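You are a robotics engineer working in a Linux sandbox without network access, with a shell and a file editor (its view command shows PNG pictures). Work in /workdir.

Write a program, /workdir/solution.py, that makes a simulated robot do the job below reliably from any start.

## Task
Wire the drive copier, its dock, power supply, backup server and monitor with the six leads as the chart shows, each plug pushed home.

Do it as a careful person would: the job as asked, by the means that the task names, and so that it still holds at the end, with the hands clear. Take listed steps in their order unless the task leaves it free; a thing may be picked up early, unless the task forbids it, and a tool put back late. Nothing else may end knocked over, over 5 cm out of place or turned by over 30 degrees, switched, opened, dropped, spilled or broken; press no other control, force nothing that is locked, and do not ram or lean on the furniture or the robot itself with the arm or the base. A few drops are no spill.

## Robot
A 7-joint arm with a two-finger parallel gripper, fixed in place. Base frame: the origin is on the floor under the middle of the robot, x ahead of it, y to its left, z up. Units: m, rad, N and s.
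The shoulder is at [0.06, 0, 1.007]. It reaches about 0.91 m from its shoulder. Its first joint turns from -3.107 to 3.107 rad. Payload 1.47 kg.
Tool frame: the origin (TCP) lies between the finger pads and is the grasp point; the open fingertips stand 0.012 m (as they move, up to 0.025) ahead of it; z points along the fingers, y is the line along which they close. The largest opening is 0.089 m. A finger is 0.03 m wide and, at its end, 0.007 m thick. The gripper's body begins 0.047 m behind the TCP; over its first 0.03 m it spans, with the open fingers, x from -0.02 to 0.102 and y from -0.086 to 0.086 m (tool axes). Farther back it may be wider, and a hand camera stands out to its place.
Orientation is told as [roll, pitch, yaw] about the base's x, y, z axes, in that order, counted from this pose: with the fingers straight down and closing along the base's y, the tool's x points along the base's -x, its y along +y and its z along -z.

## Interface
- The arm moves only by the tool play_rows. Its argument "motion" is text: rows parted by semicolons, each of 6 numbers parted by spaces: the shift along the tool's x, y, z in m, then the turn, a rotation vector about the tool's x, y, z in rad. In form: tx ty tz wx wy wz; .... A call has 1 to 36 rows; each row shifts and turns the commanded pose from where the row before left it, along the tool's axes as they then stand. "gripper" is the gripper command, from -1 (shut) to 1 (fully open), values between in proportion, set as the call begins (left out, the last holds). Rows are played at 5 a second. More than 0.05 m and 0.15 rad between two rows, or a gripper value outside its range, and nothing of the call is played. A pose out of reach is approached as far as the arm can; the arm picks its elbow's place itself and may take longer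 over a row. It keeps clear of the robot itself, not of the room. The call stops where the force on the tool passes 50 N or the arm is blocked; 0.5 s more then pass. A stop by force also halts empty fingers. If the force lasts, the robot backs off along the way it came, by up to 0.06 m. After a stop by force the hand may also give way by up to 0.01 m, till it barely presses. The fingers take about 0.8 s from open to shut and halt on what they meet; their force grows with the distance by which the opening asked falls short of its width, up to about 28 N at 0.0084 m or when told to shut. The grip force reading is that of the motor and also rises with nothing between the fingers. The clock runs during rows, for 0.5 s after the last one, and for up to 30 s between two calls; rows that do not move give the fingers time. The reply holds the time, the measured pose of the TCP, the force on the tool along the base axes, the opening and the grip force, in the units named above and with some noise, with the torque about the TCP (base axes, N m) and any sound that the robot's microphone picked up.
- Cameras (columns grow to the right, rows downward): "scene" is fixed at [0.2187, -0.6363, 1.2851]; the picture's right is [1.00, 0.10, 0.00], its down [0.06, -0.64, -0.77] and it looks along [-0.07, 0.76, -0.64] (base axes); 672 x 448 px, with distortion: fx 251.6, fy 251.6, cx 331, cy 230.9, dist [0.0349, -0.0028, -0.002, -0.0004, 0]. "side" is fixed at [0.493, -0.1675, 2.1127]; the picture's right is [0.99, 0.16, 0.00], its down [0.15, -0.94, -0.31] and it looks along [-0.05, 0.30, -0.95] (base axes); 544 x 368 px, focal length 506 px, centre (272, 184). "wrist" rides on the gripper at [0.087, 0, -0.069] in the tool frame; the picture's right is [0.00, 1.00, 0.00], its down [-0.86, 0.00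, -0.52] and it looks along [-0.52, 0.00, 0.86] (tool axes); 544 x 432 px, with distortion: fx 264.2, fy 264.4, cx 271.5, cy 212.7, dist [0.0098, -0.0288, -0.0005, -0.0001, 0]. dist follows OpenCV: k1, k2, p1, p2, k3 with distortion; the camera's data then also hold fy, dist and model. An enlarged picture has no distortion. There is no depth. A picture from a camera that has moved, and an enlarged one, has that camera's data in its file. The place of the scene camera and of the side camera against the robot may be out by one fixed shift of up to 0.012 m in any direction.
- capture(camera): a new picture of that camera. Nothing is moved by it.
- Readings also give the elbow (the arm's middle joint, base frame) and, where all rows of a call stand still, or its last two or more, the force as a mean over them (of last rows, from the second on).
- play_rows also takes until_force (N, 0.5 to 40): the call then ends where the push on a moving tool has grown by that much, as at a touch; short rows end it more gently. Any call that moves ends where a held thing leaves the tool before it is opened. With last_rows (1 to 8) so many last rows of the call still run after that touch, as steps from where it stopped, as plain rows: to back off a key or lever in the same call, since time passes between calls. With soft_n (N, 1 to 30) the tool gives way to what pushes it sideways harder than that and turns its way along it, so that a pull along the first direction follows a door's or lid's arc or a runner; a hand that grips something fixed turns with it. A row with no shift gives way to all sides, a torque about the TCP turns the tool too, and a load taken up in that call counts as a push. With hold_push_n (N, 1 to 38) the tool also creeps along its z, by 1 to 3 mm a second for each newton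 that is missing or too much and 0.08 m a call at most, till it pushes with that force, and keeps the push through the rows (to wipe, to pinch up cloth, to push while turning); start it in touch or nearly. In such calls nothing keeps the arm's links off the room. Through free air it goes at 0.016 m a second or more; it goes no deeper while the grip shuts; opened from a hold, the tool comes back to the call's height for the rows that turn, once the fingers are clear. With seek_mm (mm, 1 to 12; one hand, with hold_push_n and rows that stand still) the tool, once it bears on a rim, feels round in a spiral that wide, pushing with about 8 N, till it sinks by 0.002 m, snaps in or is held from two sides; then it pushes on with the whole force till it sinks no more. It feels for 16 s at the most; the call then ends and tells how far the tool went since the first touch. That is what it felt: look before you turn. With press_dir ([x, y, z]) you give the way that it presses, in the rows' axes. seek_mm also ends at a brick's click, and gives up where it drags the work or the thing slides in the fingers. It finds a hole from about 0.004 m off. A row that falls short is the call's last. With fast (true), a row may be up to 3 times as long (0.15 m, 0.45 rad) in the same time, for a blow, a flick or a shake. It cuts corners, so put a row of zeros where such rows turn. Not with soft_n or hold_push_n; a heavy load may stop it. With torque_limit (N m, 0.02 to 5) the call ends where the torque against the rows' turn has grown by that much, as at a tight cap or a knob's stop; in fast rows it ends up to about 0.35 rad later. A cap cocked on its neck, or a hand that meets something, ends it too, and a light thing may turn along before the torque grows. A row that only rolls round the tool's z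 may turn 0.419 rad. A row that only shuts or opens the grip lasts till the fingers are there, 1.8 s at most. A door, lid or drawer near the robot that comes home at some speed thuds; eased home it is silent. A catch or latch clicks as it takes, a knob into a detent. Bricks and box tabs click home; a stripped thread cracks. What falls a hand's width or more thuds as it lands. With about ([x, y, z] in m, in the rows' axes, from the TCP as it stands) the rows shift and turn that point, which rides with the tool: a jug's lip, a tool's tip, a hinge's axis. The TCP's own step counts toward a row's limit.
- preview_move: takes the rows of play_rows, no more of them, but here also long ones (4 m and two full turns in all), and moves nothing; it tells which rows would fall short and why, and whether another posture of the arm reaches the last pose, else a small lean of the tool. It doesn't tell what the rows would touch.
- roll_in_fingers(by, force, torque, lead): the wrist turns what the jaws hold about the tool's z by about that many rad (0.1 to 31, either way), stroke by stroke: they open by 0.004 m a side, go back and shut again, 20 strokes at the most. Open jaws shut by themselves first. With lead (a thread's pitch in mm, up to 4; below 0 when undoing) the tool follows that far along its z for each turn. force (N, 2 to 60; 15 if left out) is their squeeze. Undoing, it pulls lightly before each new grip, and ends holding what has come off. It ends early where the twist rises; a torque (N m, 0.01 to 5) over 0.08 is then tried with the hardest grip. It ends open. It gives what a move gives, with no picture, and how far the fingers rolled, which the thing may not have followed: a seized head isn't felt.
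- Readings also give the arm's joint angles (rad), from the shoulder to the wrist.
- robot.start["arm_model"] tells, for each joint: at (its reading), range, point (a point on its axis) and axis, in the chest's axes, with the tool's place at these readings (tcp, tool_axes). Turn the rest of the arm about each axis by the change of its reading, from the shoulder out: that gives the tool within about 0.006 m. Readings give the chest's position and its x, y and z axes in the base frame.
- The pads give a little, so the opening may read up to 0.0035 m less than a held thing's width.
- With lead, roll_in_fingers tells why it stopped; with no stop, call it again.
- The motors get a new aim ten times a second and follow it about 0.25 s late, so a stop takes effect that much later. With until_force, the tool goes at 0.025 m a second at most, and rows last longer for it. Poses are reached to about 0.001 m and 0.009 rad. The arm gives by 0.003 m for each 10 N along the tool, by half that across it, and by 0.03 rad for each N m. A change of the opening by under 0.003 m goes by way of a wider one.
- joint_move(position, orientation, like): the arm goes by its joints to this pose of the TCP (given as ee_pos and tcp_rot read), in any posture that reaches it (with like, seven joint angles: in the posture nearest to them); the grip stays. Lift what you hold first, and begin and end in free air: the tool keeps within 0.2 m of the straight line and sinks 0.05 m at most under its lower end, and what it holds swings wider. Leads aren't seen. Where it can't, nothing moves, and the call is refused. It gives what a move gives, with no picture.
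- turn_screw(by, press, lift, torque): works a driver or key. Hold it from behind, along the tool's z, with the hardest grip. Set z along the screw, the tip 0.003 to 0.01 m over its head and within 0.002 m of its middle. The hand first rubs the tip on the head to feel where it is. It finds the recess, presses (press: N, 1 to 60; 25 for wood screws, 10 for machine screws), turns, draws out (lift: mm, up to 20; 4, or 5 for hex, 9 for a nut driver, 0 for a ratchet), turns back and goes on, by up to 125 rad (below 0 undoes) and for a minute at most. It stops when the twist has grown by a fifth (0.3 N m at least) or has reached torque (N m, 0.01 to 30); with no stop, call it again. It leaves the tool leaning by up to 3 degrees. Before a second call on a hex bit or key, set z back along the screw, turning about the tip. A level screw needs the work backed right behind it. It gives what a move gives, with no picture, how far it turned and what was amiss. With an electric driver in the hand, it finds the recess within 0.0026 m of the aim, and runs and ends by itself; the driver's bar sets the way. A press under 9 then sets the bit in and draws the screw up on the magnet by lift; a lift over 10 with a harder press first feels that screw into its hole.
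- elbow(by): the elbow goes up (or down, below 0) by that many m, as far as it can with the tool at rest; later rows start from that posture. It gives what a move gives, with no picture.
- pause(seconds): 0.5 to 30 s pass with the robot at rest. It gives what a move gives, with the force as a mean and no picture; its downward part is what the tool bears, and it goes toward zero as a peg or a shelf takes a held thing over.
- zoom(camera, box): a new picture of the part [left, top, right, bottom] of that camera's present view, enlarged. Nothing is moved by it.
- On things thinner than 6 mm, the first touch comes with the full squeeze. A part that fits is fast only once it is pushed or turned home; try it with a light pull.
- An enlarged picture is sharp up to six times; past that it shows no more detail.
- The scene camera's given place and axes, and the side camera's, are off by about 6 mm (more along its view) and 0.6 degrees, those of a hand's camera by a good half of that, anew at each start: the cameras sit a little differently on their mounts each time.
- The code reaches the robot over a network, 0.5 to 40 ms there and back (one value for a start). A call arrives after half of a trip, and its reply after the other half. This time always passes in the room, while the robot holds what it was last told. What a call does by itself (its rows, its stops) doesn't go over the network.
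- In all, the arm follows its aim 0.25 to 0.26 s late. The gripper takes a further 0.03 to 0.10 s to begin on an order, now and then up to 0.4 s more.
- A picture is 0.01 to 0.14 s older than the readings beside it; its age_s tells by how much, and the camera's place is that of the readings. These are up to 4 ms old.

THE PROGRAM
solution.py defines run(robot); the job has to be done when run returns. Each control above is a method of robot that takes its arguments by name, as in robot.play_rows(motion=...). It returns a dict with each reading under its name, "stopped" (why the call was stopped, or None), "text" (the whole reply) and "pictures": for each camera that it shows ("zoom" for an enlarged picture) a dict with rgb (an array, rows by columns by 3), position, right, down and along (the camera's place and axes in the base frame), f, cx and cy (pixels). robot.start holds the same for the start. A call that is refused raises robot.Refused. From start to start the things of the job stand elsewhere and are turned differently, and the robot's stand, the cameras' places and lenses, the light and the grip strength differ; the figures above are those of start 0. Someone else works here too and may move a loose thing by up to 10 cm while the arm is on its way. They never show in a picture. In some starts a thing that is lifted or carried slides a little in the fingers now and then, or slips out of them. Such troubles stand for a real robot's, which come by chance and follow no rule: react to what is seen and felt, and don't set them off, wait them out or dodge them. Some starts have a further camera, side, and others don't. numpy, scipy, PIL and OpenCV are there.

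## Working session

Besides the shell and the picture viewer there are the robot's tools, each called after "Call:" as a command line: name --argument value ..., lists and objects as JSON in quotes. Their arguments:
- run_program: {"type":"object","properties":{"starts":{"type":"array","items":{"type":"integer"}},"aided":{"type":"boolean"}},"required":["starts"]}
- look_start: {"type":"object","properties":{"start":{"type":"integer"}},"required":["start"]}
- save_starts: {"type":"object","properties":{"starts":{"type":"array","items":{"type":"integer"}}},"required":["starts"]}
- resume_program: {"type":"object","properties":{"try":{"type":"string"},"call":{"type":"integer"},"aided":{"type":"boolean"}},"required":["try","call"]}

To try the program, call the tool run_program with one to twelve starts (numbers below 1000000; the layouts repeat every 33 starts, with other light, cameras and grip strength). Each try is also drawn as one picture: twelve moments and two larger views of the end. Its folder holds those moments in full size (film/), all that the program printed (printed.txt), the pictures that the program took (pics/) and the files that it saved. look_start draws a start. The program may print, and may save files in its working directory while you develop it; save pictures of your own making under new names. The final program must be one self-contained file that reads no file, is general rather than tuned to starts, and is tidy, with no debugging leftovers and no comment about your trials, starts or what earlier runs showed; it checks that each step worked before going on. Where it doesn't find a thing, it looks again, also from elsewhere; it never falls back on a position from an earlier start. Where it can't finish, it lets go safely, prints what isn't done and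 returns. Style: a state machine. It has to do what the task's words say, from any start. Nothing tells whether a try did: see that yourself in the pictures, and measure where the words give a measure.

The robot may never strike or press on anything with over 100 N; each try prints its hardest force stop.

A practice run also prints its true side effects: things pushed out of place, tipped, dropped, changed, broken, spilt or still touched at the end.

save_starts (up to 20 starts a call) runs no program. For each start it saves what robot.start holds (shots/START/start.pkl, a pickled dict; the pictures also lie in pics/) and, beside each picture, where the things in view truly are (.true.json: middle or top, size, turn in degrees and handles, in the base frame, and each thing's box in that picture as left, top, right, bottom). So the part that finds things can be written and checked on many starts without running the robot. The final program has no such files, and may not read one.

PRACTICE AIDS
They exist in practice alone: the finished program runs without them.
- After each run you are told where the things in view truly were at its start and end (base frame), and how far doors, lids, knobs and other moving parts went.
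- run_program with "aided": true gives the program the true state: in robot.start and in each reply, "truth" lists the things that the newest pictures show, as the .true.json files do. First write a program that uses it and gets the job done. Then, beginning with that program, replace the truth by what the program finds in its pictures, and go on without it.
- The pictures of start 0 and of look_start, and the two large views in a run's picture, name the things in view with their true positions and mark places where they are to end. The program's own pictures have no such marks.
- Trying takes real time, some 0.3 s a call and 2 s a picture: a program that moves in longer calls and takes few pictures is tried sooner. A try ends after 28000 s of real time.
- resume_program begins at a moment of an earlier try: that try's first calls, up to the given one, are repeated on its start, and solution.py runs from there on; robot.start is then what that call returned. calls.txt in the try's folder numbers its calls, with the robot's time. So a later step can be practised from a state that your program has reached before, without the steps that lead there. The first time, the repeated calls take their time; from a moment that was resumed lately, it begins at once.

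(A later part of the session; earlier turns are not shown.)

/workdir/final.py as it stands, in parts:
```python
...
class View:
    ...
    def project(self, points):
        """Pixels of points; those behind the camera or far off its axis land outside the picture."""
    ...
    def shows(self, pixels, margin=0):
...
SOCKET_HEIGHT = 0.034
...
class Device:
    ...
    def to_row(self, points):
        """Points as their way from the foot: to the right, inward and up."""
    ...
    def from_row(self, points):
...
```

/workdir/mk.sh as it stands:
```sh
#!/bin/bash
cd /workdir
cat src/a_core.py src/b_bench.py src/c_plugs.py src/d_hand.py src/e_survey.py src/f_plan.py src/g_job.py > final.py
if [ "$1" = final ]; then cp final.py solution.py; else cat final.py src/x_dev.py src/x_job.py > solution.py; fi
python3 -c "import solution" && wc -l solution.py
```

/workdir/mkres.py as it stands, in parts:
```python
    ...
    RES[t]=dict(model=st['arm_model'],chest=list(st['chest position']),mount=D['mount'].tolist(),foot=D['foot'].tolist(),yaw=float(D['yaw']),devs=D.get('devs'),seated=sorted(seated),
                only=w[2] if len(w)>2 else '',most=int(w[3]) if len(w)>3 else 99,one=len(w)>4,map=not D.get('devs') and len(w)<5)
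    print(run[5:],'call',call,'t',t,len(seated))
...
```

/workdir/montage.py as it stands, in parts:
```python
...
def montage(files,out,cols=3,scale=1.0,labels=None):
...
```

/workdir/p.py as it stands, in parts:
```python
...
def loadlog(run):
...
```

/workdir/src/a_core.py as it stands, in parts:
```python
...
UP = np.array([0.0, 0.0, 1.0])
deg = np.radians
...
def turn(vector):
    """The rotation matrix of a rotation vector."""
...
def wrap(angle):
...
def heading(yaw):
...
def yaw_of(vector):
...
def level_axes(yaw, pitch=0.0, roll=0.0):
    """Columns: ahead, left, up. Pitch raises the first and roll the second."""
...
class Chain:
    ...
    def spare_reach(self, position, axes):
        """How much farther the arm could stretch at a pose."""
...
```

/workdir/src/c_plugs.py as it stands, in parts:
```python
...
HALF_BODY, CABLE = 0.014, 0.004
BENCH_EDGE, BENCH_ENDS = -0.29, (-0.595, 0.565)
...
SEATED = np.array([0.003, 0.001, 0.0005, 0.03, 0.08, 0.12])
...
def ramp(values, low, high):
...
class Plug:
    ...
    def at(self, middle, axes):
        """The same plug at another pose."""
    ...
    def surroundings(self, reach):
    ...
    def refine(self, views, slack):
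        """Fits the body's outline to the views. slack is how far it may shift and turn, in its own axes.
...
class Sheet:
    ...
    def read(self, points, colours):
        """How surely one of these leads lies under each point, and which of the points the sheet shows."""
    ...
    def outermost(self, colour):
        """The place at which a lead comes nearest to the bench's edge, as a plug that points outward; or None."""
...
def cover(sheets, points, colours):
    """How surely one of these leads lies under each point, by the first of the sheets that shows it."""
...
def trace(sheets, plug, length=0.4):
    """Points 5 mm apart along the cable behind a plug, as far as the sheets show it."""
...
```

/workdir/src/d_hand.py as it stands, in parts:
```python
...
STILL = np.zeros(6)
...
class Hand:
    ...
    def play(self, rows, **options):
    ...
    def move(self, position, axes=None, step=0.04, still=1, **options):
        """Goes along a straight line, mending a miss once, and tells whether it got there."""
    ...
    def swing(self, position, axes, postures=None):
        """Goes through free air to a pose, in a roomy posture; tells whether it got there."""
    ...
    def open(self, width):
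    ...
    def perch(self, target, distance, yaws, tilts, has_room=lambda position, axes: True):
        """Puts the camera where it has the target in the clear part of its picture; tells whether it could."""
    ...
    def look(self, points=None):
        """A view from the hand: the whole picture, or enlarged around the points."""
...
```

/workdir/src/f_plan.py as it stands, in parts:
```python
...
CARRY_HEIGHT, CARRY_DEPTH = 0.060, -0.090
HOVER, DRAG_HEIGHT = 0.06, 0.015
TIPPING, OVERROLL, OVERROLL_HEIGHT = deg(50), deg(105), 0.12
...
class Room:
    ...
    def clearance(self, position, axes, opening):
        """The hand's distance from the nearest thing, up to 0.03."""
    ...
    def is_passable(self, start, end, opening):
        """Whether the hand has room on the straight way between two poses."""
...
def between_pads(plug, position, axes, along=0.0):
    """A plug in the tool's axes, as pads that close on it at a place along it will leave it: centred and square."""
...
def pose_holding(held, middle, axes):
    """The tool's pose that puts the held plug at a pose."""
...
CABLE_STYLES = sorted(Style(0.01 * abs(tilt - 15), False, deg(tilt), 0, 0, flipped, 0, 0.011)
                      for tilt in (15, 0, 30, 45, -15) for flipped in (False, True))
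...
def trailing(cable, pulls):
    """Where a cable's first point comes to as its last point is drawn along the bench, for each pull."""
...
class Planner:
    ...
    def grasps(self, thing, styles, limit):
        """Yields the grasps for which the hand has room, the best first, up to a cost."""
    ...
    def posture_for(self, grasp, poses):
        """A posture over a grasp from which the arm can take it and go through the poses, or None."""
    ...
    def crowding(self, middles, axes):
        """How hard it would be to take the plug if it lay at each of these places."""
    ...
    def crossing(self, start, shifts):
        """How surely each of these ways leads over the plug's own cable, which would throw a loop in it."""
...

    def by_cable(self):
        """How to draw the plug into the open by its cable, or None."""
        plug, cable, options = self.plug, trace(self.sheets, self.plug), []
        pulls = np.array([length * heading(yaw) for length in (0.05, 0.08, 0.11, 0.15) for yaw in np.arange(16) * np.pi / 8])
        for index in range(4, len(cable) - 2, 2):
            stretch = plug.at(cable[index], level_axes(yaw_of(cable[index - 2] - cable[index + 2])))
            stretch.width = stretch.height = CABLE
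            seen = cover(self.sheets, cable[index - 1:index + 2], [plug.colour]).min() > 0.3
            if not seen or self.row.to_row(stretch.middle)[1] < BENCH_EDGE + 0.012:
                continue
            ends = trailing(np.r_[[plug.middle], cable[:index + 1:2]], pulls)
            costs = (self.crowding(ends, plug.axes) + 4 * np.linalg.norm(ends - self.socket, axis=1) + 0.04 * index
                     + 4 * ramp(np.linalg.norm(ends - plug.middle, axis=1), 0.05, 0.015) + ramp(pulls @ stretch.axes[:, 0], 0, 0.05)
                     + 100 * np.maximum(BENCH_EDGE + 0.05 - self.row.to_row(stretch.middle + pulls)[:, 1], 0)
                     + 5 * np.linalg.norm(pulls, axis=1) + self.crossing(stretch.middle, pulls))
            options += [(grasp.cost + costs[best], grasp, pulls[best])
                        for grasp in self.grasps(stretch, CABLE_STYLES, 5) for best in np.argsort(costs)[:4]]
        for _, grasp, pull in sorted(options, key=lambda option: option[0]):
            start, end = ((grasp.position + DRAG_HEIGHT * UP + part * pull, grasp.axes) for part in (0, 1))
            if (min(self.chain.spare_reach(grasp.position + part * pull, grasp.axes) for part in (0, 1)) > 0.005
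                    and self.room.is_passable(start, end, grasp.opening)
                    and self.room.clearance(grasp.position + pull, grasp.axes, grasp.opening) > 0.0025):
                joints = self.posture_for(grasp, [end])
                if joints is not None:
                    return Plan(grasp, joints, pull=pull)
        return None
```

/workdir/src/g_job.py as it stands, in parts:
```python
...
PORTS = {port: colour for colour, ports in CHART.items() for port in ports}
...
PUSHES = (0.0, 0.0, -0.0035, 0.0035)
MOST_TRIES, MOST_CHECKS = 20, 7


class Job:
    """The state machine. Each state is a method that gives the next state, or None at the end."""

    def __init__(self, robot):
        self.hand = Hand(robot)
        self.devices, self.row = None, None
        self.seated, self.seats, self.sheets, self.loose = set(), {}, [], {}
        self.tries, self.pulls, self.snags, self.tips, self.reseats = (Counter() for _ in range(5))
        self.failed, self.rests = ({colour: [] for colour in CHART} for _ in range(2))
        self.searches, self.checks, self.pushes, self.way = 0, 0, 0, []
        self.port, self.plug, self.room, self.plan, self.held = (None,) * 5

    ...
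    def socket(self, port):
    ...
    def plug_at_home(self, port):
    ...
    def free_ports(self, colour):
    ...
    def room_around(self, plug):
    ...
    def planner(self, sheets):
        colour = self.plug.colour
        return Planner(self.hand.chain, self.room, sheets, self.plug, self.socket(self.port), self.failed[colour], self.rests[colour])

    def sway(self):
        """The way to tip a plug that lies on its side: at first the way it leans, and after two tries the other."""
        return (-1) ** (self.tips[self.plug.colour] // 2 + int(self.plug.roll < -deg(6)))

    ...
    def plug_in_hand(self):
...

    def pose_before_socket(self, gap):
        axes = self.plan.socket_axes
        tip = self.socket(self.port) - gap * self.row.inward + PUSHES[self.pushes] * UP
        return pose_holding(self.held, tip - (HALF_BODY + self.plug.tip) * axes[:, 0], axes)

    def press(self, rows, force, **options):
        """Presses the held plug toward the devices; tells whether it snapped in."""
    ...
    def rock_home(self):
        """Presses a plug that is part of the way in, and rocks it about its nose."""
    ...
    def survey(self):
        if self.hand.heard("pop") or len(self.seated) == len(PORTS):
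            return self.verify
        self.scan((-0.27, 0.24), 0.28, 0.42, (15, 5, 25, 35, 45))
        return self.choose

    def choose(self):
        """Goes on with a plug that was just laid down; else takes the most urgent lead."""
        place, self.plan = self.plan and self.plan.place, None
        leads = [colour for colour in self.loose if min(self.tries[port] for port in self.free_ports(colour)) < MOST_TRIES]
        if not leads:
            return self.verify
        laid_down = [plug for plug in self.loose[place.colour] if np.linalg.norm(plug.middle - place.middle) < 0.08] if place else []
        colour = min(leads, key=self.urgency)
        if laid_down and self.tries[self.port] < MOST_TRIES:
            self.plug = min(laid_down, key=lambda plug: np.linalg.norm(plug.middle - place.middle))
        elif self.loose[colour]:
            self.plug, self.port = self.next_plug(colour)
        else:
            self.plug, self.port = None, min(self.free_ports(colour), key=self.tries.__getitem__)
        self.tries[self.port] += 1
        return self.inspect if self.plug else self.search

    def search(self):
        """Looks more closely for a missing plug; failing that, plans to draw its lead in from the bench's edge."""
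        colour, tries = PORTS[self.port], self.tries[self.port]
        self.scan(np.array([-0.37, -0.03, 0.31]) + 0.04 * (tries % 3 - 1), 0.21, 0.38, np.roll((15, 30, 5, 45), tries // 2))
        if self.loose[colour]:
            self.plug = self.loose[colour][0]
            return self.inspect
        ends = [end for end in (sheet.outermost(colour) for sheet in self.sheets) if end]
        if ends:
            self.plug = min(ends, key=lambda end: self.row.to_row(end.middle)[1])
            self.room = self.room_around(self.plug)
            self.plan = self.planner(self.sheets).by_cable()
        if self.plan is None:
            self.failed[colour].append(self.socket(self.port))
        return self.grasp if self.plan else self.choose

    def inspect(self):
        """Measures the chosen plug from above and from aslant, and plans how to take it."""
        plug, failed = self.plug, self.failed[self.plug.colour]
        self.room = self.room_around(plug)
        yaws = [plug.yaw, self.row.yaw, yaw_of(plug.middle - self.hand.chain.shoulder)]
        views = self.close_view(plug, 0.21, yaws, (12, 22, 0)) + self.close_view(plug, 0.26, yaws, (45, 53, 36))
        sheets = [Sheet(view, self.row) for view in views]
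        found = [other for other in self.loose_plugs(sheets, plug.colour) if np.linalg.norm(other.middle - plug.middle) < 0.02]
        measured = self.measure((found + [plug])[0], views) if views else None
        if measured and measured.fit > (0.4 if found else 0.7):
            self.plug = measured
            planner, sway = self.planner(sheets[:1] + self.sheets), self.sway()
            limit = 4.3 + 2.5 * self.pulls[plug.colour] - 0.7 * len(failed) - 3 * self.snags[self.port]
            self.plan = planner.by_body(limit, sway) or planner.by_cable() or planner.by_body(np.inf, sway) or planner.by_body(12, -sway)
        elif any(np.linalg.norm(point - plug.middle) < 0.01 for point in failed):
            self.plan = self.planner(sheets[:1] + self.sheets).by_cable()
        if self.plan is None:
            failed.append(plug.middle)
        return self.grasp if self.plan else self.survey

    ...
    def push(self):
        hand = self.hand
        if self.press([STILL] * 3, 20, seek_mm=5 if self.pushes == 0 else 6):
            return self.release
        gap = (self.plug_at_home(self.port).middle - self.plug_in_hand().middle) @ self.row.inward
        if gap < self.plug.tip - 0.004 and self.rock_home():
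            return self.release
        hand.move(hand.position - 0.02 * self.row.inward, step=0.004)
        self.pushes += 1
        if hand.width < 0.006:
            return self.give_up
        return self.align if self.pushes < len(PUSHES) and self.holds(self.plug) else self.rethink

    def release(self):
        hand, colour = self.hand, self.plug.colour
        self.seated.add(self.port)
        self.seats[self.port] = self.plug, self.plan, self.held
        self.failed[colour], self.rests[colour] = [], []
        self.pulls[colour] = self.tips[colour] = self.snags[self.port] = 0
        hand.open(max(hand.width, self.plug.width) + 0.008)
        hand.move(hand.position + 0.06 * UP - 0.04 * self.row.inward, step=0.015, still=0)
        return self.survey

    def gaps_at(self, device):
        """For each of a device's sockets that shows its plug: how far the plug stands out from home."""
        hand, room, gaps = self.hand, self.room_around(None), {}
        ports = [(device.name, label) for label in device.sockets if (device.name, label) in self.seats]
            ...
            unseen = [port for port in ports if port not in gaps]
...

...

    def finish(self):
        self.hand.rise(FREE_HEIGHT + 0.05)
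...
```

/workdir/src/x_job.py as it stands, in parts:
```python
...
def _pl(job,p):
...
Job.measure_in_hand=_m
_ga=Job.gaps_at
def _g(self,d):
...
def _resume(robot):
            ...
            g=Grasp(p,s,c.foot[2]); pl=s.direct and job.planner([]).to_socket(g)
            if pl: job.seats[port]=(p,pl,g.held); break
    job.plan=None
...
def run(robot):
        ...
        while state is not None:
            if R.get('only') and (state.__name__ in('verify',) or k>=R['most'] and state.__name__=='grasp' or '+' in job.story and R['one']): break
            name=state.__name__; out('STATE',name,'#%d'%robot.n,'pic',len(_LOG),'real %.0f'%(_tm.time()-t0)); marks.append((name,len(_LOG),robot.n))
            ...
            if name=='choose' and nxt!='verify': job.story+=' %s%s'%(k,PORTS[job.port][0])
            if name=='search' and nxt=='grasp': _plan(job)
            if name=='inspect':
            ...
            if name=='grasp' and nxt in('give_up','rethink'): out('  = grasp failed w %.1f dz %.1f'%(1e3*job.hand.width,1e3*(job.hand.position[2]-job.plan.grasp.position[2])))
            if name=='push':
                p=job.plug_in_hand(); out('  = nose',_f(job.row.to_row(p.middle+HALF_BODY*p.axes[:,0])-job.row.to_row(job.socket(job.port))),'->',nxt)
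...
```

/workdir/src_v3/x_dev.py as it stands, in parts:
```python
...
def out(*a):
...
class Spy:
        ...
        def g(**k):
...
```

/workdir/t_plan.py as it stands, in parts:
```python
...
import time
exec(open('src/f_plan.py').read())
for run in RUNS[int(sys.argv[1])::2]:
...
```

View /workdir/v/a.png

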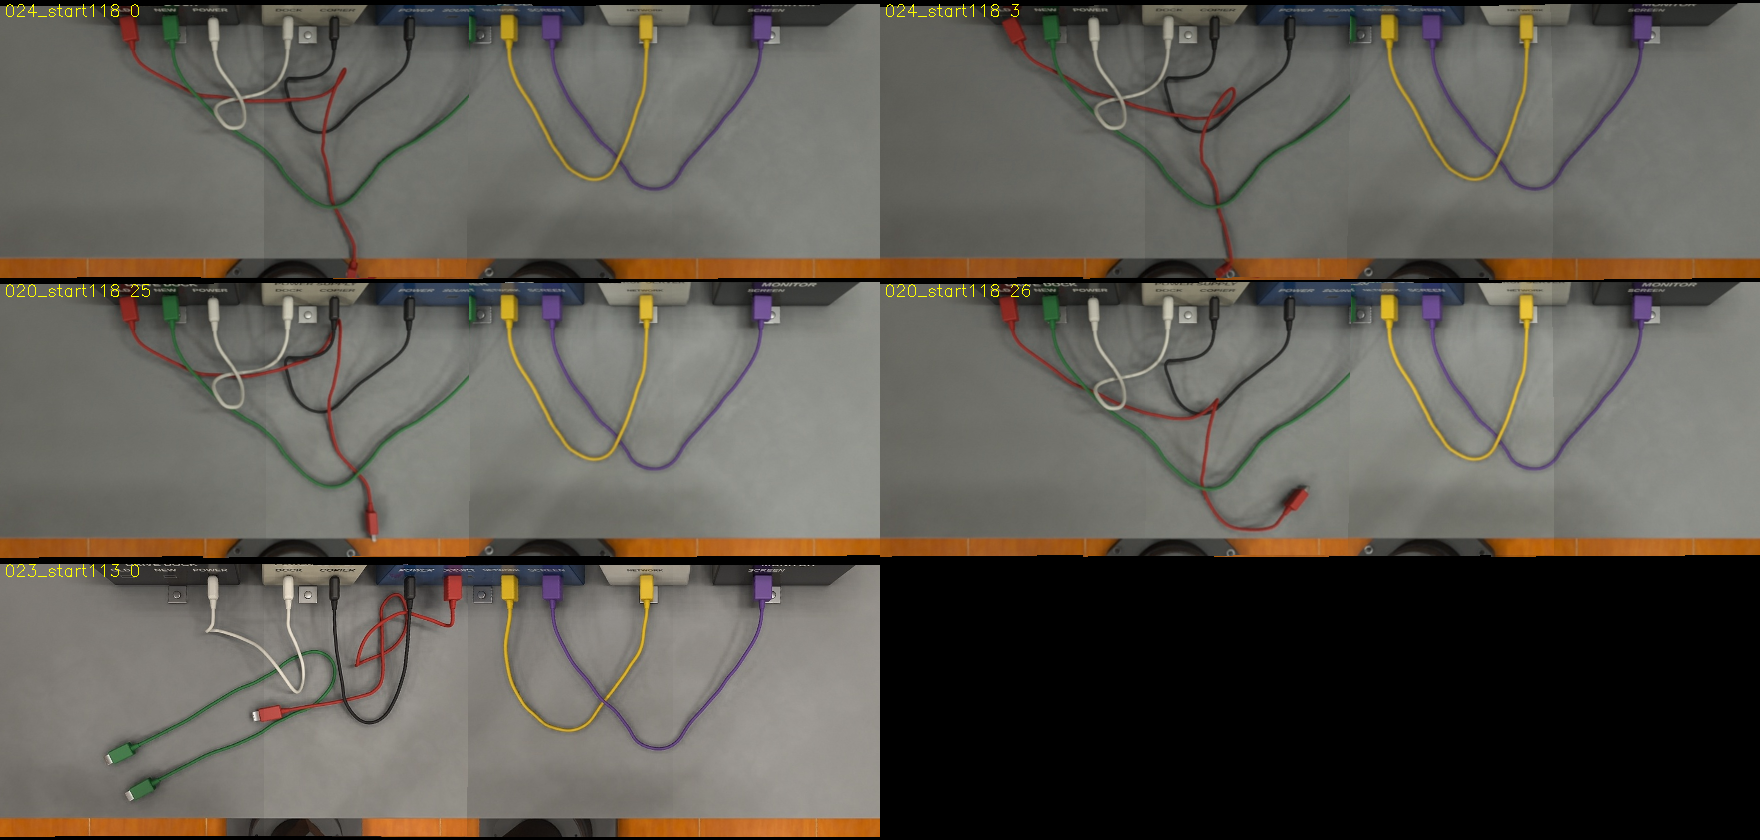

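```bash
cd /workdir && export OMP_NUM_THREADS=1 OPENBLAS_NUM_THREADS=1 && python3 p.py 020_start107 s 21,22,23,24,59,60,61,63; python3 s.py 020_start107 59 64 | cut -c1-170;  python3 s.py 020_start107 21 23 | grep -v loose | cut -c1-170
```

```text
59 loose r(-379 -251)-1/0.89 | G(-246 -233)78/0.90 | y(236 -108)-49/0.85
59 chose red (-379.1 -250.7 6.0) yaw -1 pitch 0 roll -0 fit 0.89 ('copier', 'SOURCE')
   REFUSED joint_move joint_move<swing_to<swing<perch it found no way there; nothing moved
   REFUSED joint_move joint_move<swing_to<swing<perch it found no way there; nothing moved
   REFUSED joint_move joint_move<swing_to<swing<perch it found no way there; nothing moved
   REFUSED joint_move joint_move<swing_to<swing<perch it found no way there; nothing moved
   REFUSED joint_move joint_move<swing_to<swing<perch it found no way there; nothing moved
   REFUSED joint_move joint_move<swing_to<swing<perch it found no way there; nothing moved
   REFUSED joint_move joint_move<swing_to<swing<perch it found no way there; nothing moved
   REFUSED joint_move joint_move<swing_to<swing<perch it found no way there; nothing moved
   REFUSED joint_move joint_move<swing_to<swing<perch it found no way there; nothing moved
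   REFUSED joint_move joint_move<swing_to<swing<perch it found no way there; nothing moved
   REFUSED joint_move joint_move<swing_to<swing<perch it found no way there; nothing moved
   REFUSED joint_move joint_move<swing_to<swing<perch it found no way there; nothing moved
   REFUSED joint_move joint_move<swing_to<swing<perch it found no way there; nothing moved
   REFUSED joint_move joint_move<swing_to<swing<perch it found no way there; nothing moved
59 plug red (-379.5 -250.6 5.7) yaw -1 pitch 2 roll -0 fit 0.97
59 plan tilt 45 skew 0 roll 0 flip 0 along -10 open 27 cost 0.6 direct
59 inhand vs held: d (0.3 0.0 -1.8) pitch 3.7 fit 1.00 w 16.6
   #1716 play_rows press<push t 2856.3 p [0.5121, 0.2643, 0.7989] F [-1.4, -1.0, -0.4] w 0.0166 STOP ['the tool went since the first touch: [0.0058, 0.0062, 0.0012]', 'he
59 nose (-1.1 0.5 -1.6) -> release
60 loose G(-246 -233)78/0.91 | y(236 -107)-49/0.88
   REFUSED joint_move joint_move<swing_to<swing<perch it found no way there; nothing moved
   REFUSED joint_move joint_move<swing_to<swing<perch it found no way there; nothing moved
   REFUSED joint_move joint_move<swing_to<swing<perch it found no way there; nothing moved
   REFUSED joint_move joint_move<swing_to<swing<perch it found no way there; nothing moved
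   REFUSED joint_move joint_move<swing_to<swing<perch it found no way there; nothing moved
   REFUSED joint_move joint_move<swing_to<swing<perch it found no way there; nothing moved
   REFUSED joint_move joint_move<swing_to<swing<perch it found no way there; nothing moved
60 loose R(-58 -15)-8/0.41 | G(-246 -233)78/0.88 | y(236 -107)-49/0.84
60 no plug or no plan red (-58.3 -14.9 9.0) yaw -8 pitch -0 roll -0 fit 0.41 side
61 loose G(-246 -233)79/0.92 | y(236 -108)-49/0.88
61 loose G(-246 -234)78/0.80 | y(235 -108)-49/0.90
61 plan tilt 15 skew 0 roll 0 flip 1 along 0 open 15 cost 0.0 pull at (-131 -266) by (-42 102)
62 loose G(-246 -233)78/0.91 | y(236 -108)-49/0.88
62 loose G(-246 -233)78/0.90 | y(235 -109)-49/0.84
62 plan tilt 15 skew 0 roll 0 flip 1 along 0 open 15 cost 0.0 pull at (-134 -267) by (-31 74)
63 loose G(-246 -233)78/0.91 | y(236 -108)-49/0.86
63 loose G(-246 -233)77/0.94 | y(236 -107)-49/0.84
63 plan tilt 15 skew 0 roll 0 flip 1 along 0 open 15 cost 0.0 pull at (-134 -249) by (-31 74)
   #1837 play_rows move<grasp t 3040.7 p [0.2939, 0.1672, 0.7681] F [-0.7, -0.3, 1.6] w 0.0153 STOP
64 loose G(-246 -233)78/0.91 | y(236 -107)-49/0.88
64 gaps dock NEW -0.5 POWER -0.2
64 gaps supply DOCK -0.6 COPIER -0.5
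64 gaps copier POWER -0.1 SOURCE -0.4 NETWORK 1.2 SCREEN -0.4
64 gaps server
64 gaps monitor SCREEN 2.0
STORY 9 F 0pp+ 1pp+ 2rL 3rC 4rC 5wC 6rT 7rT 8rT 9rT 10rx 11rx 12wp+ 13wC 14wp+ 15rT 16rBx 17bp+ 18bp+ 19yL 20yC 21r? 22rC 23r? 24gBx 25yC 26yBx 27gx 28rC 29yC 30yC 31yx 3
21 chose red (-326.7 -195.2 9.0) yaw 122 pitch -0 roll 0 fit 0.53 side ('dock', 'OLD')
21 no plug or no plan red (-326.7 -195.2 9.0) yaw 122 pitch -0 roll 0 fit 0.53 side
22 chose red (-328.3 -196.5 9.0) yaw 122 pitch -0 roll 1 fit 0.51 side ('dock', 'OLD')
22 plug red (-328.3 -196.5 9.0) yaw 122 pitch -0 roll 1 fit 0.51 side
22 plan tilt 30 skew 0 roll 0 flip 1 along 0 open 15 cost 3.3 pull at (-299 -173) by (74 -31)
   #699 play_rows move<grasp t 1203.4 p [0.2309, 0.3379, 0.7693] F [1.1, -0.4, 1.2] w 0.0152 STOP
23 chose red (-260.3 -211.4 9.0) yaw 9 pitch 0 roll 0 fit 0.46 side ('dock', 'OLD')
23 no plug or no plan red (-260.3 -211.4 9.0) yaw 9 pitch 0 roll 0 fit 0.46 side
```

View /workdir/v/a.png

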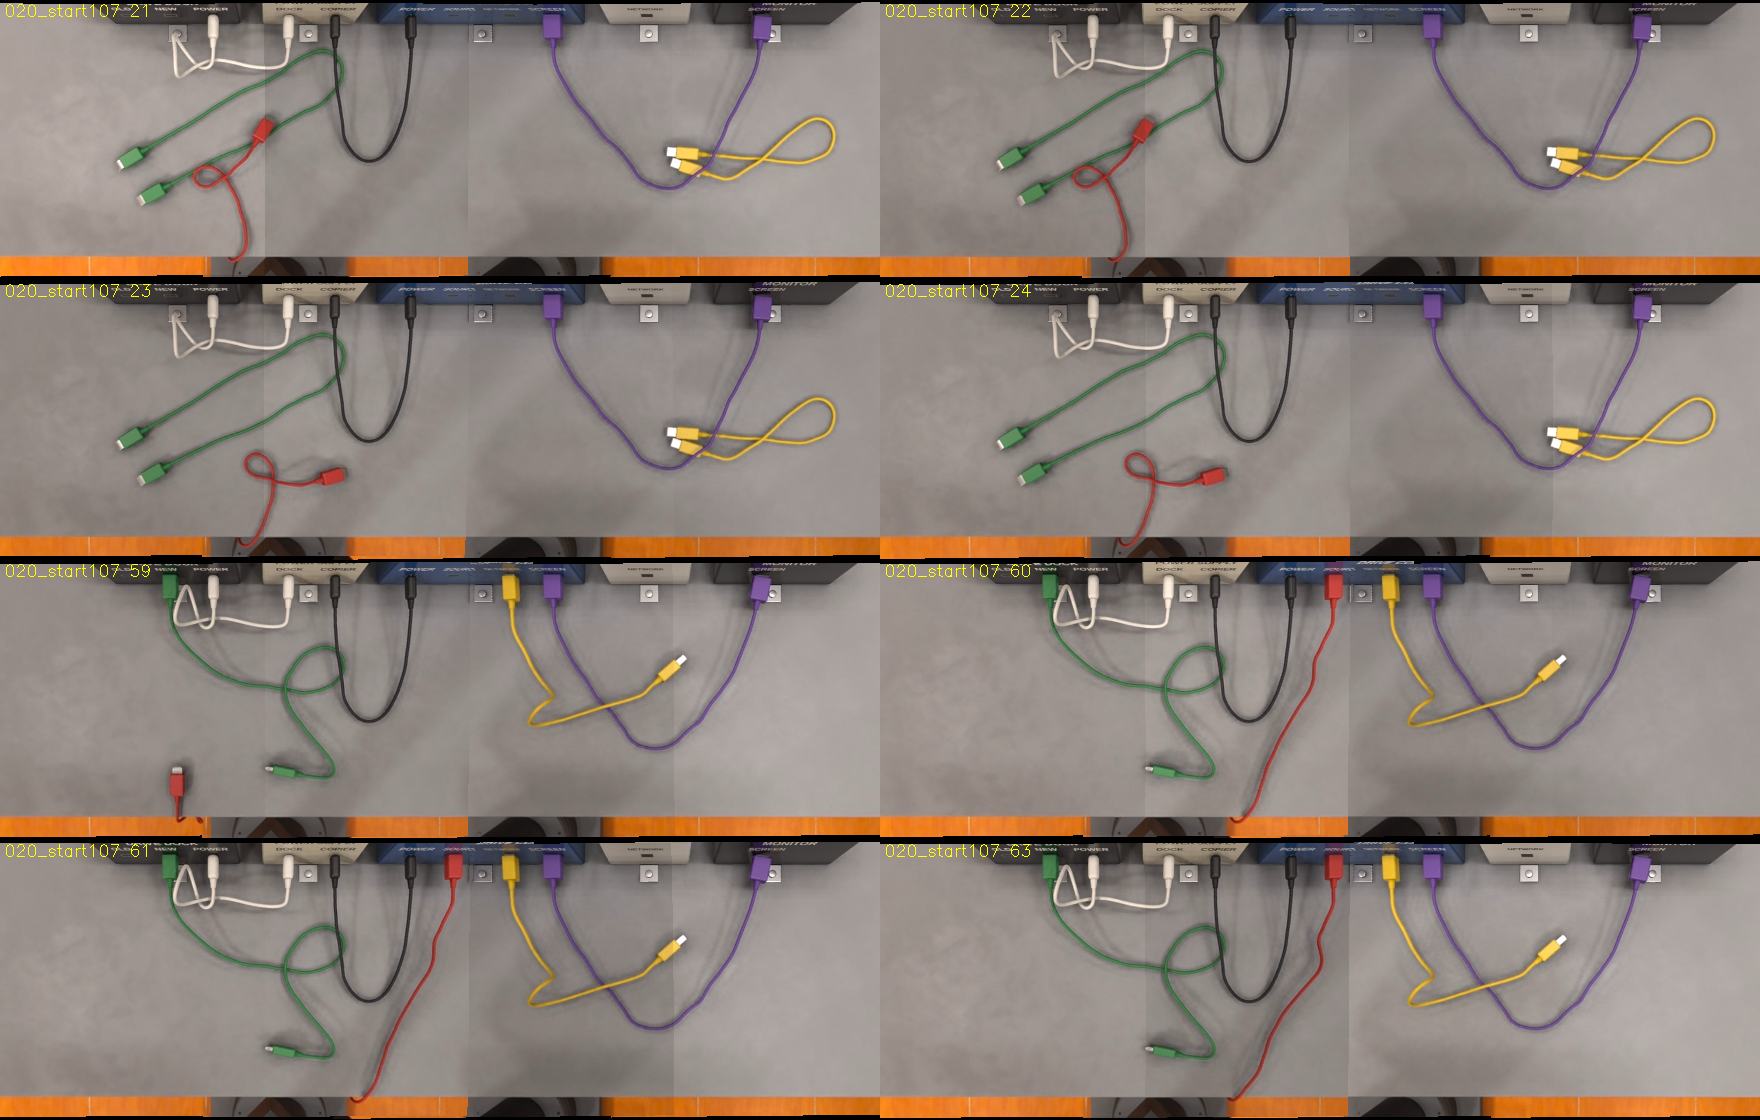

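```bash
cd /workdir && export OMP_NUM_THREADS=1 OPENBLAS_NUM_THREADS=1 && grep -c heard runs/024_start118/dev.txt; grep "heard" runs/024_start118/dev.txt | cut -c1-250; sed -n '/STATE pull_cable/,/STATE survey/p' runs/024_start118/dev.txt | cut -c1-140; python3 - <<'E'
from p import *
D=loadlog('024_start118'); row=D['row']; ims=[]
for k in (0,3):
    for v in D['surveys'][k]:
        c=v.project(row.from_row(np.array([-0.41,-0.03,0.03])))
        if v.shows(c,20):
            x,y=c.astype(int); ims.append(cv2.resize(v.rgb[max(y-70,0):y+70,max(x-90,0):x+90,::-1],None,fx=3,fy=3,interpolation=cv2.INTER_CUBIC))
montage(ims,'v/a.png',2,1,['a','b'])
E
```

```text
0
STATE pull_cable #81 pic 22 real 114
   #82 play_rows move<pull_cable t 1656.4 p [0.3912, 0.438, 0.7839] F [0.7, 0.2, 0.0] w 0.0028 q [ 0.6  0.6  0.2  1.8  0.5  0.9 -2.1]  
   #83 play_rows move<pull_cable t 1658.3 p [0.389, 0.4135, 0.7838] F [-1.2, 0.1, 0.6] w 0.0028 q [ 0.5  0.6  0.2  1.9  0.5  0.9 -2.2] STOP 
   #84 play_rows move<pull_cable t 1660.0 p [0.3898, 0.4136, 0.7723] F [-0.6, 1.1, -0.3] w 0.0028 q [ 0.5  0.6  0.2  1.9  0.5  0.9 -2.2]  
   #85 play_rows open<let_go<pull_cable t 1661.6 p [0.3898, 0.4136, 0.7724] F [0.3, 1.2, -0.5] w 0.0146 q [ 0.5  0.6  0.2  1.9  0.5  0.9 -2.
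   #86 play_rows move<let_go<pull_cable t 1663.1 p [0.3899, 0.4141, 0.8428] F [-0.2, 0.9, -0.1] w 0.0146 q [ 0.5  0.5  0.2  1.9  0.5  1.  -2
STATE survey #86 pic 22 real 135
```

View /workdir/v/a.png

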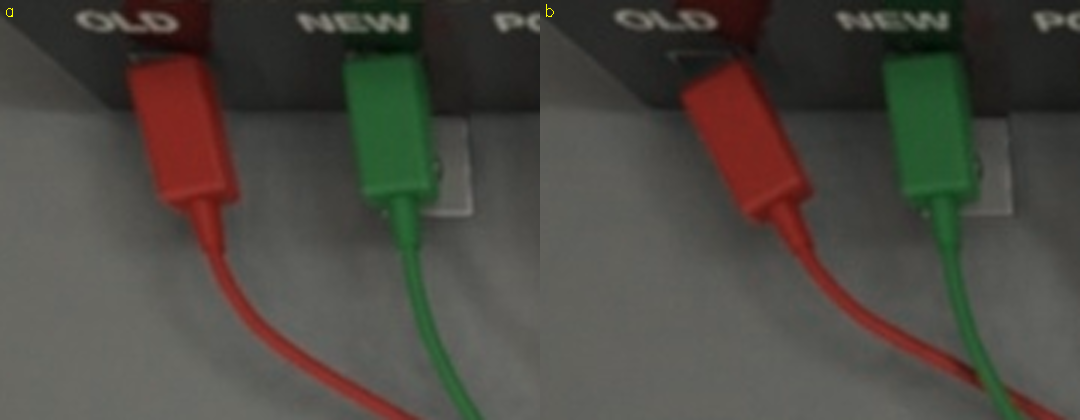

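```bash
cd /workdir && cat > sub.py <<'E'
def sub(path, old, new):
    t=open(path).read()
    assert t.count(old)==1, (path, old[:70], t.count(old))
    open(path,'w').write(t.replace(old,new))
def between(path, a, b, new):
    t=open(path).read(); i=t.index(a); j=t.index(b,i)
    open(path,'w').write(t[:i]+new+t[j:])
P,G,C,H,A='src/f_plan.py','src/g_job.py','src/c_plugs.py','src/d_hand.py','src/a_core.py'
E
python3 - <<'E'
from sub import *
between(P,'    def by_cable(','        for _, grasp, pull in sorted(options','''    def by_cable(self, overhang=0.0):
        """How to draw the plug into the open by its cable, or None. overhang is how far it may hang over the bench's edge."""
        plug, cable, options = self.plug, trace(self.sheets, self.plug), []
        pulls = np.array([(length + overhang) * heading(yaw) + 0.4 * overhang * UP
                          for length in (0.05, 0.08, 0.11, 0.15) for yaw in np.arange(16) * np.pi / 8])
        tethered = self.row.to_row(cable[-1])[1] > -0.08
        for index in range(4, len(cable) - 2, 2):
            stretch = plug.at(cable[index], level_axes(yaw_of(cable[index - 2] - cable[index + 2])))
            stretch.width = stretch.height = CABLE
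            seen = cover(self.sheets, cable[index - 1:index + 2], [plug.colour]).min() > 0.3
            if not seen or self.row.to_row(stretch.middle)[1] < BENCH_EDGE + 0.012:
                continue
            ends = trailing(np.r_[[plug.middle - overhang * self.row.inward], cable[:index + 1:2]], pulls)
            strain = np.linalg.norm(stretch.middle + pulls - cable[-1], axis=1) - 0.005 * (len(cable) - index)
            costs = (self.crowding(ends, plug.axes) + 4 * np.linalg.norm(ends - self.socket, axis=1) + 0.04 * index
                     + 4 * ramp(np.linalg.norm(ends - plug.middle, axis=1), 0.05, 0.015) + ramp(pulls @ stretch.axes[:, 0], 0, 0.05)
                     + 100 * np.maximum(BENCH_EDGE + 0.05 - self.row.to_row(stretch.middle + pulls)[:, 1], 0)
                     + 5 * np.linalg.norm(pulls, axis=1) + self.crossing(stretch.middle, pulls) + 30 * tethered * np.maximum(strain, 0))
            room = self.row.to_row(stretch.middle + pulls)[:, 1] < -0.03
            options += [(grasp.cost + costs[best], grasp, pulls[best])
                        for grasp in self.grasps(stretch, CABLE_STYLES, 5) for best in np.argsort(costs - 99 * room)[:6]]
''')
sub(P,'''            start, end = ((grasp.position + DRAG_HEIGHT * UP + part * pull, grasp.axes) for part in (0, 1))
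            if (min(self.chain.spare_reach(grasp.position + part * pull, grasp.axes) for part in (0, 1)) > 0.005
                    and self.room.is_passable(start, end, grasp.opening)
                    and self.room.clearance(grasp.position + pull, grasp.axes, grasp.opening) > 0.0025):
                joints = self.posture_for(grasp, [end])
''','''            start, end = ((grasp.position + DRAG_HEIGHT * UP + part * pull, grasp.axes) for part in (0, 1))
            down = grasp.position + pull * [1, 1, 0], grasp.axes
            if (min(self.chain.spare_reach(*pose) for pose in (start, down)) > 0.005
                    and self.room.is_passable(start, end, grasp.opening) and self.room.clearance(*down, grasp.opening) > 0.0025):
                joints = self.posture_for(grasp, [end, down])
''')
sub(G,'''    def sway(self):''','''    def plan_to_draw_in(self, colour, depth):
        """Plans to draw a lead in from the bench's edge, if it comes that near to it; tells whether there is a plan."""
        ends = [end for end in (sheet.outermost(colour) for sheet in self.sheets) if end]
        gaps = [self.row.to_row(end.middle - 0.018 * end.axes[:, 0])[1] - BENCH_EDGE for end in ends]
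        if min(gaps, default=np.inf) < depth:
            self.plug, self.port = ends[np.argmin(gaps)], min(self.free_ports(colour), key=self.tries.__getitem__)
            self.room = self.room_around(self.plug)
            self.plan = self.planner(self.sheets).by_cable(overhang=0.11 * (min(gaps) < 0.01))
        return self.plan is not None

    def sway(self):''')
sub(G,'''        """Goes on with a plug that was just laid down; else takes the most urgent lead."""''','''        """Fetches a plug that hangs over the edge; else goes on with one that was just laid down, or with the most urgent lead."""''')
sub(G,'''            return self.verify
        laid_down =''','''            return self.verify
        for colour in leads:
            if sum(plug.fit > 0.65 for plug in self.loose[colour]) < len(self.free_ports(colour)) and self.plan_to_draw_in(colour, 0.01):
                self.tries[self.port] += 1
                return self.grasp
        laid_down =''')
between(G,'''        ends = [end for end in (sheet.outermost(colour) for sheet in self.sheets) if end]
        if ends:''','    def inspect(','''        if self.plan_to_draw_in(colour, -BENCH_EDGE):
            return self.grasp
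        self.failed[colour].append(self.socket(self.port))
        return self.choose

''')
sub(G,'''failing that, plans to draw its lead in from the bench's edge."""''','''failing that, plans to stir its lead."""''')
between(G,'    def gaps_at(','    def finish(','''    def gap(self, port, plug):
        """How far a plug's nose stands from the front of its device."""
        return (self.socket(port) - plug.middle - HALF_BODY * plug.axes[:, 0]) @ self.row.inward

    def plugs_at(self, device):
        """The plugs that are seen in a device's sockets, by their ports."""
        hand, room, plugs = self.hand, self.room_around(None), {}
        ports = [(device.name, label) for label in device.sockets if (device.name, label) in self.seats]
        for tilts, swings in (((15, 25, 35, 45), (0, 20, -20)), ((45, 35, 53), (30, -30, 0))):
            unseen = [port for port in ports if port not in plugs]
            if unseen and hand.perch(device.foot + SOCKET_HEIGHT * UP - 0.02 * device.inward, 0.27, device.yaw + deg(swings),
                                     deg(tilts), lambda *pose: room.clearance(*pose, hand.width) > 0.02):
                for port in unseen:
                    home = self.plug_at_home(port)
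                    view = hand.look(home.surroundings(0.032))
                    poses = [(gap, level_axes(device.yaw + deg(skew))) for gap, skew in LOOSENINGS]
                    guesses = [home.at(self.socket(port) - (HALF_BODY + gap) * axes[:, 0], axes) for gap, axes in poses]
                    plug = max(guesses, key=lambda guess: guess.refine([view], SEATED))
                    if plug.fit > 0.45:
                        plugs[port] = plug
        return plugs

    def verify(self):
        """Looks at every plug that was put in, to see that it still is home."""
        self.checks += 1
        devices = sorted(self.devices.values(), key=lambda device: device.place)
        plugs = {port: plug for device in devices for port, plug in self.plugs_at(device).items()}
        self.seated, self.plan = {port for port, plug in plugs.items() if self.gap(port, plug) < HOME}, None
        self.proud = {port: plug for port, plug in plugs.items() if self.gap(port, plug) > (HOME if self.reseats[port] else SNUG)}
        if self.checks >= MOST_CHECKS:
            return self.finish
        if self.proud:
            return self.reseat
        pending = [port for port in PORTS if port not in self.seated and self.tries[port] < MOST_TRIES]
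        return self.survey if pending else self.finish

    def reseat(self):
        """Takes hold of a plug that stands out of its socket or askew in it, sets it straight and pushes it home again."""
        hand = self.hand
        self.port, self.plug = self.proud.popitem()
        self.reseats[self.port] += 1
        (axes, held), gap, skew = self.seats[self.port], self.gap(self.port, self.plug), wrap(self.plug.yaw - self.row.yaw)
        hold = self.plug.middle - (0.002 + 0.018 * abs(skew)) * self.plug.axes[:, 0] - 0.004 * UP
        position, tool = pose_holding(held, hold, turn(skew * UP) @ axes)
        hand.open(self.plug.width + 0.012)
        if hand.swing(position + 0.06 * UP - 0.02 * self.row.inward, tool):
            hand.move(position, tool, step=0.004, until_force=3)
            if np.linalg.norm(hand.position - position) < 0.005:
                hand.play([STILL] * 5, gripper=-1)
            if abs(hand.width - self.plug.width) < 0.004:
                self.held = between_pads(self.plug, hand.position, hand.axes)
                middle = self.socket(self.port) - (HALF_BODY + gap) * self.row.inward
                hand.move(*pose_holding(self.held, middle, level_axes(self.row.yaw)), step=0.002, until_force=15)
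                if not self.press([STILL] * 8, 20) and gap > HOME:
                    self.rock_home()
            self.withdraw()
        return self.reseat if self.proud else self.verify

''')
sub(G,'''        self.seats[self.port] = self.plug, self.plan, self.held
''','''        self.seats[self.port] = self.plan.socket_axes, self.held
''')
sub(G,'''        hand, colour = self.hand, self.plug.colour
        self.seated.add''','''        colour = self.plug.colour
        self.seated.add''')
sub(G,'''        hand.open(max(hand.width, self.plug.width) + 0.008)
        hand.move(hand.position + 0.06 * UP - 0.04 * self.row.inward, step=0.015, still=0)
        return self.survey''','''        self.withdraw()
        return self.survey''')
sub(G,'''    def pose_before_socket(''','''    def withdraw(self):
        """Lets go of a plug in its socket and draws back."""
        hand = self.hand
        hand.open(max(hand.width, self.plug.width) + 0.008)
        hand.move(hand.position + 0.06 * UP - 0.04 * self.row.inward, step=0.015, still=0)

    def pose_before_socket(''')
sub(G,'''MOST_TRIES, MOST_CHECKS = 20, 7
''','''MOST_TRIES, MOST_CHECKS = 20, 7

# The widest gap at which a plug counts as home, the one at which it gets another push, and the gaps and skews to look for.
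HOME, SNUG = 0.0025, 0.0014
LOOSENINGS = ((0.0, 0), (0.005, 0), (0.01, 0), (0.002, 12), (0.002, -12), (0.004, 25), (0.004, -25))
''')
sub(G,'''self.seated, self.seats, self.sheets, self.loose = set(), {}, [], {}''','''self.seated, self.seats, self.proud, self.sheets, self.loose = set(), {}, {}, [], {}''')
sub(G,'''        gap = (self.plug_at_home(self.port).middle - self.plug_in_hand().middle) @ self.row.inward
        if gap < self.plug.tip''','''        if self.gap(self.port, self.plug_in_hand()) < self.plug.tip''')
sub(P,'HOVER, DRAG_HEIGHT = 0.06, 0.015','DRAG_HEIGHT = 0.015')
X='src/x_job.py'
between(X,'_ga=Job.gaps_at','_rh=Job','''_ga=Job.plugs_at
def _g(self,d):
    r=_ga(self,d); out('  = gaps',d.name,' | '.join('%s %.1f y%.0f f%.2f'%(k[1],self.gap(k,p)*1e3,np.degrees(wrap(p.yaw-self.row.yaw)),p.fit) for k,p in r.items())); return r
Job.plugs_at=_g
''')
sub(X,"job.seats[port]=(p,pl,g.held)","job.seats[port]=(pl.socket_axes,g.held)")
sub(X,"if name=='search' and nxt=='grasp'","if name in('search','choose') and nxt=='grasp'")
sub(X,"if name=='push':","if name=='reseat': out('  = reseat',job.port,_pl(job,job.plug))\n            if name=='push':")
sub(X,"if R.get('only') and (state.__name__ in('verify',) or k>=R['most']","if R.get('only') and (k>=R['most']")
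E
python3 mkres.py 020_start118:26:r:12; python3 -c "import solution"; grep -n "gaps_at\|felt" src/*.py | head
```

```text
1777 solution.py
020_start118 call 842 t 1548.5 11
```

Call:
resume_program --try "020_start118" --call 842

```text
start 118: the program crashed; ended at 1589 s after 34 calls; force stops 0; side effects: none; picture: runs/025_start118/film.png
truly, at the start (base frame, m): red lead middle [0.38, 0.472, 0.742]; red plug middle [0.229, 0.531, 0.745], turned 59.0 degrees; red plug middle [0.255, 0.575, 0.745], turned 60.0 degrees; green lead middle [0.169, 0.394, 0.74]; green plug middle [0.09, 0.535, 0.745], turned 20.0 degrees; green plug middle [0.139, 0.553, 0.745], turned 20.0 degrees; white lead middle [0.55, 0.188, 0.763]; white plug middle [0.507, 0.244, 0.746], turned 16.0 degrees; white plug middle [0.557, 0.258, 0.746], turned 16.0 degrees; black lead middle [0.484, 0.25, 0.743]; black plug middle [0.432, 0.312, 0.746], turned 52.0 degrees; black plug middle [0.464, 0.353, 0.746], turned 52.0 degrees; yellow lead middle [0.696, 0.071, 0.743]; yellow plug middle [0.624, 0.167, 0.746], turned 24.0 degrees; yellow plug middle [0.672, 0.188, 0.746], turned 24.0 degrees; purple lead middle [0.653, -0.027, 0.743]
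truly, at the end (base frame, m): red lead middle [0.34, 0.439, 0.76]; red plug middle [0.29, 0.646, 0.774], turned -36.0 degrees; red plug middle [0.269, 0.243, 0.733], turned 180.0 degrees; green lead middle [0.372, 0.389, 0.754]; green plug middle [0.325, 0.612, 0.775], turned -40.0 degrees; green plug middle [0.592, 0.346, 0.773], turned -47.0 degrees; white lead middle [0.33, 0.501, 0.774]; white plug middle [0.359, 0.577, 0.774], turned -52.0 degrees; white plug middle [0.422, 0.517, 0.774], turned -46.0 degrees; black lead middle [0.411, 0.422, 0.757]; black plug middle [0.459, 0.478, 0.774], turned -46.0 degrees; black plug middle [0.521, 0.416, 0.774], turned -46.0 degrees; yellow lead middle [0.612, 0.174, 0.758]; yellow plug middle [0.63, 0.311, 0.774], turned -45.0 degrees; yellow plug middle [0.743, 0.198, 0.774], turned -45.0 degrees; purple lead middle [0.667, 0.11, 0.756]
Traceback (most recent call last):
  File "solution.py", line 1751, in run
    if RES: job,R=_resume(robot); state=job.survey
                  ~~~~~~~^^^^^^^
  File "solution.py", line 1737, in _resume
    job.hand.mount=np.zeros(6); job.devices=map_fronts(job.hand,c); job.row=job.devices['copier']
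                                                                            ~~~~~~~~~~~^^^^^^^^^^
TypeError: 'NoneType' object is not subscriptable
```

```bash
cd /workdir; for r in $(ls -d runs/* | tail -1); do echo $r; python3 s.py ${r#runs/} 0 19 | grep -v "chose" | cut -c1-180; done
```

```text
runs/025_start118
```

```bash
cd /workdir && sed -i "s/map=not D.get('devs') and len(w)<5/map=False/" mkres.py && python3 mkres.py 020_start118:26:r:12
```

```text
1777 solution.py
020_start118 call 842 t 1548.5 11
```

Call:
resume_program --try "020_start118" --call 842

```text
start 118: the program ran to its end; ended at 1806 s after 173 calls; force stops 0; side effects: none; picture: runs/026_start118/film.png
truly, at the start (base frame, m): red lead middle [0.38, 0.472, 0.742]; red plug middle [0.229, 0.531, 0.745], turned 59.0 degrees; red plug middle [0.255, 0.575, 0.745], turned 60.0 degrees; green lead middle [0.169, 0.394, 0.74]; green plug middle [0.09, 0.535, 0.745], turned 20.0 degrees; green plug middle [0.139, 0.553, 0.745], turned 20.0 degrees; white lead middle [0.55, 0.188, 0.763]; white plug middle [0.507, 0.244, 0.746], turned 16.0 degrees; white plug middle [0.557, 0.258, 0.746], turned 16.0 degrees; black lead middle [0.484, 0.25, 0.743]; black plug middle [0.432, 0.312, 0.746], turned 52.0 degrees; black plug middle [0.464, 0.353, 0.746], turned 52.0 degrees; yellow lead middle [0.696, 0.071, 0.743]; yellow plug middle [0.624, 0.167, 0.746], turned 24.0 degrees; yellow plug middle [0.672, 0.188, 0.746], turned 24.0 degrees; purple lead middle [0.653, -0.027, 0.743]
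truly, at the end (base frame, m): red lead middle [0.415, 0.439, 0.756]; red plug middle [0.289, 0.649, 0.774], turned -45.0 degrees; red plug middle [0.558, 0.379, 0.775], turned 140.0 degrees; green lead middle [0.384, 0.388, 0.761]; green plug middle [0.324, 0.614, 0.774], turned -45.0 degrees; green plug middle [0.593, 0.344, 0.773], turned -43.0 degrees; white lead middle [0.331, 0.505, 0.775]; white plug middle [0.359, 0.579, 0.773], turned -136.0 degrees; white plug middle [0.422, 0.517, 0.774], turned -46.0 degrees; black lead middle [0.412, 0.424, 0.758]; black plug middle [0.46, 0.478, 0.774], turned -44.0 degrees; black plug middle [0.522, 0.416, 0.774], turned -45.0 degrees; yellow lead middle [0.612, 0.174, 0.758]; yellow plug middle [0.63, 0.311, 0.774], turned -45.0 degrees; yellow plug middle [0.743, 0.198, 0.774], turned -45.0 degrees; purple lead middle [0.667, 0.11, 0.756]
12  0rC. VRRkRRR V
```

```bash
cd /workdir; for r in $(ls -d runs/* | tail -1); do echo $r; python3 s.py ${r#runs/} 0 19 | grep -v "chose" | cut -c1-180; done
```

```text
runs/026_start118
0 loose R(-165 -261)-153/0.48
0 plan tilt 15 skew 0 roll 0 flip 1 along 0 open 15 cost 0.0 pull at (-189 -202) by (-240 100)
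   #14 play_rows move<grasp t 1567.5 p [0.3285, 0.3444, 0.7683] F [-0.9, -1.0, 0.1] w 0.0148 STOP
1 loose r(-390 -203)161/0.95
   REFUSED joint_move joint_move<swing_to<swing<perch it found no way there; nothing moved
   REFUSED joint_move joint_move<swing_to<swing<perch it found no way there; nothing moved
   REFUSED joint_move joint_move<swing_to<swing<perch it found no way there; nothing moved
1 plug red (-389.6 -202.3 5.9) yaw 161 pitch 2 roll -0 fit 0.88
1 plan tilt 45 skew -12 roll 0 flip 0 along -13 open 33 cost 1.6 direct
1 inhand vs held: d (3.9 0.0 -3.5) pitch -0.2 fit 0.39 w 17.9
   #63 play_rows press<push t 1672.6 p [0.545, 0.3636, 0.8022] F [-1.2, 1.0, -1.1] w 0.0171 STOP ['the tool went since the first touch: [0.0073, 0.0051, 0.0041]', 'heard: snap', 's
1 nose (1.2 -3.0 1.6) -> release
2 gaps dock OLD 2.1 y8 f0.96 | NEW 2.1 y9 f0.96 | POWER 2.5 y2 f0.85
2 gaps supply DOCK 0.6 y-1 f0.94 | COPIER 1.5 y-1 f0.96
2 gaps copier POWER 1.6 y-1 f0.93 | SOURCE 1.3 y4 f0.93 | TARGET 1.1 y3 f0.93 | NETWORK 0.6 y-0 f0.97 | SCREEN 0.5 y0 f0.91
2 gaps server NETWORK 0.5 y0 f0.96
2 gaps monitor SCREEN 0.6 y-2 f0.89
2 reseat ('copier', 'POWER') black (-100.5 -15.6 34.0) yaw -1 pitch 3 roll 0 fit 0.93
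2 reseat ('supply', 'COPIER') black (-188.8 -15.5 33.9) yaw -1 pitch 0 roll -0 fit 0.96
2 rock from 0.7 False
2 reseat ('dock', 'POWER') white (-329.6 -16.5 33.9) yaw 2 pitch -1 roll 0 fit 0.85
2 reseat ('dock', 'NEW') green (-377.5 -16.0 33.9) yaw 9 pitch 0 roll -1 fit 0.96
2 reseat ('dock', 'OLD') red (-428.1 -16.0 33.9) yaw 8 pitch 2 roll -0 fit 0.96
2 gaps dock OLD 0.4 y0 f0.93 | NEW -0.5 y0 f0.78 | POWER 0.7 y-0 f0.89
2 gaps supply DOCK 0.4 y-1 f0.94 | COPIER 0.4 y1 f0.95
2 gaps copier POWER 0.2 y-1 f0.93 | SOURCE 1.2 y4 f0.94 | TARGET 1.1 y3 f0.94 | NETWORK 0.6 y-0 f0.99 | SCREEN 0.4 y-0 f0.93
2 gaps server NETWORK 0.6 y0 f0.94
2 gaps monitor SCREEN 0.8 y-2 f0.89
STORY 12  0rC 1rp+ VRRkRRR V
```

```bash
cd /workdir && ./mk.sh && rm -rf src_v4 && cp -r src src_v4
```

```text
1777 solution.py
```

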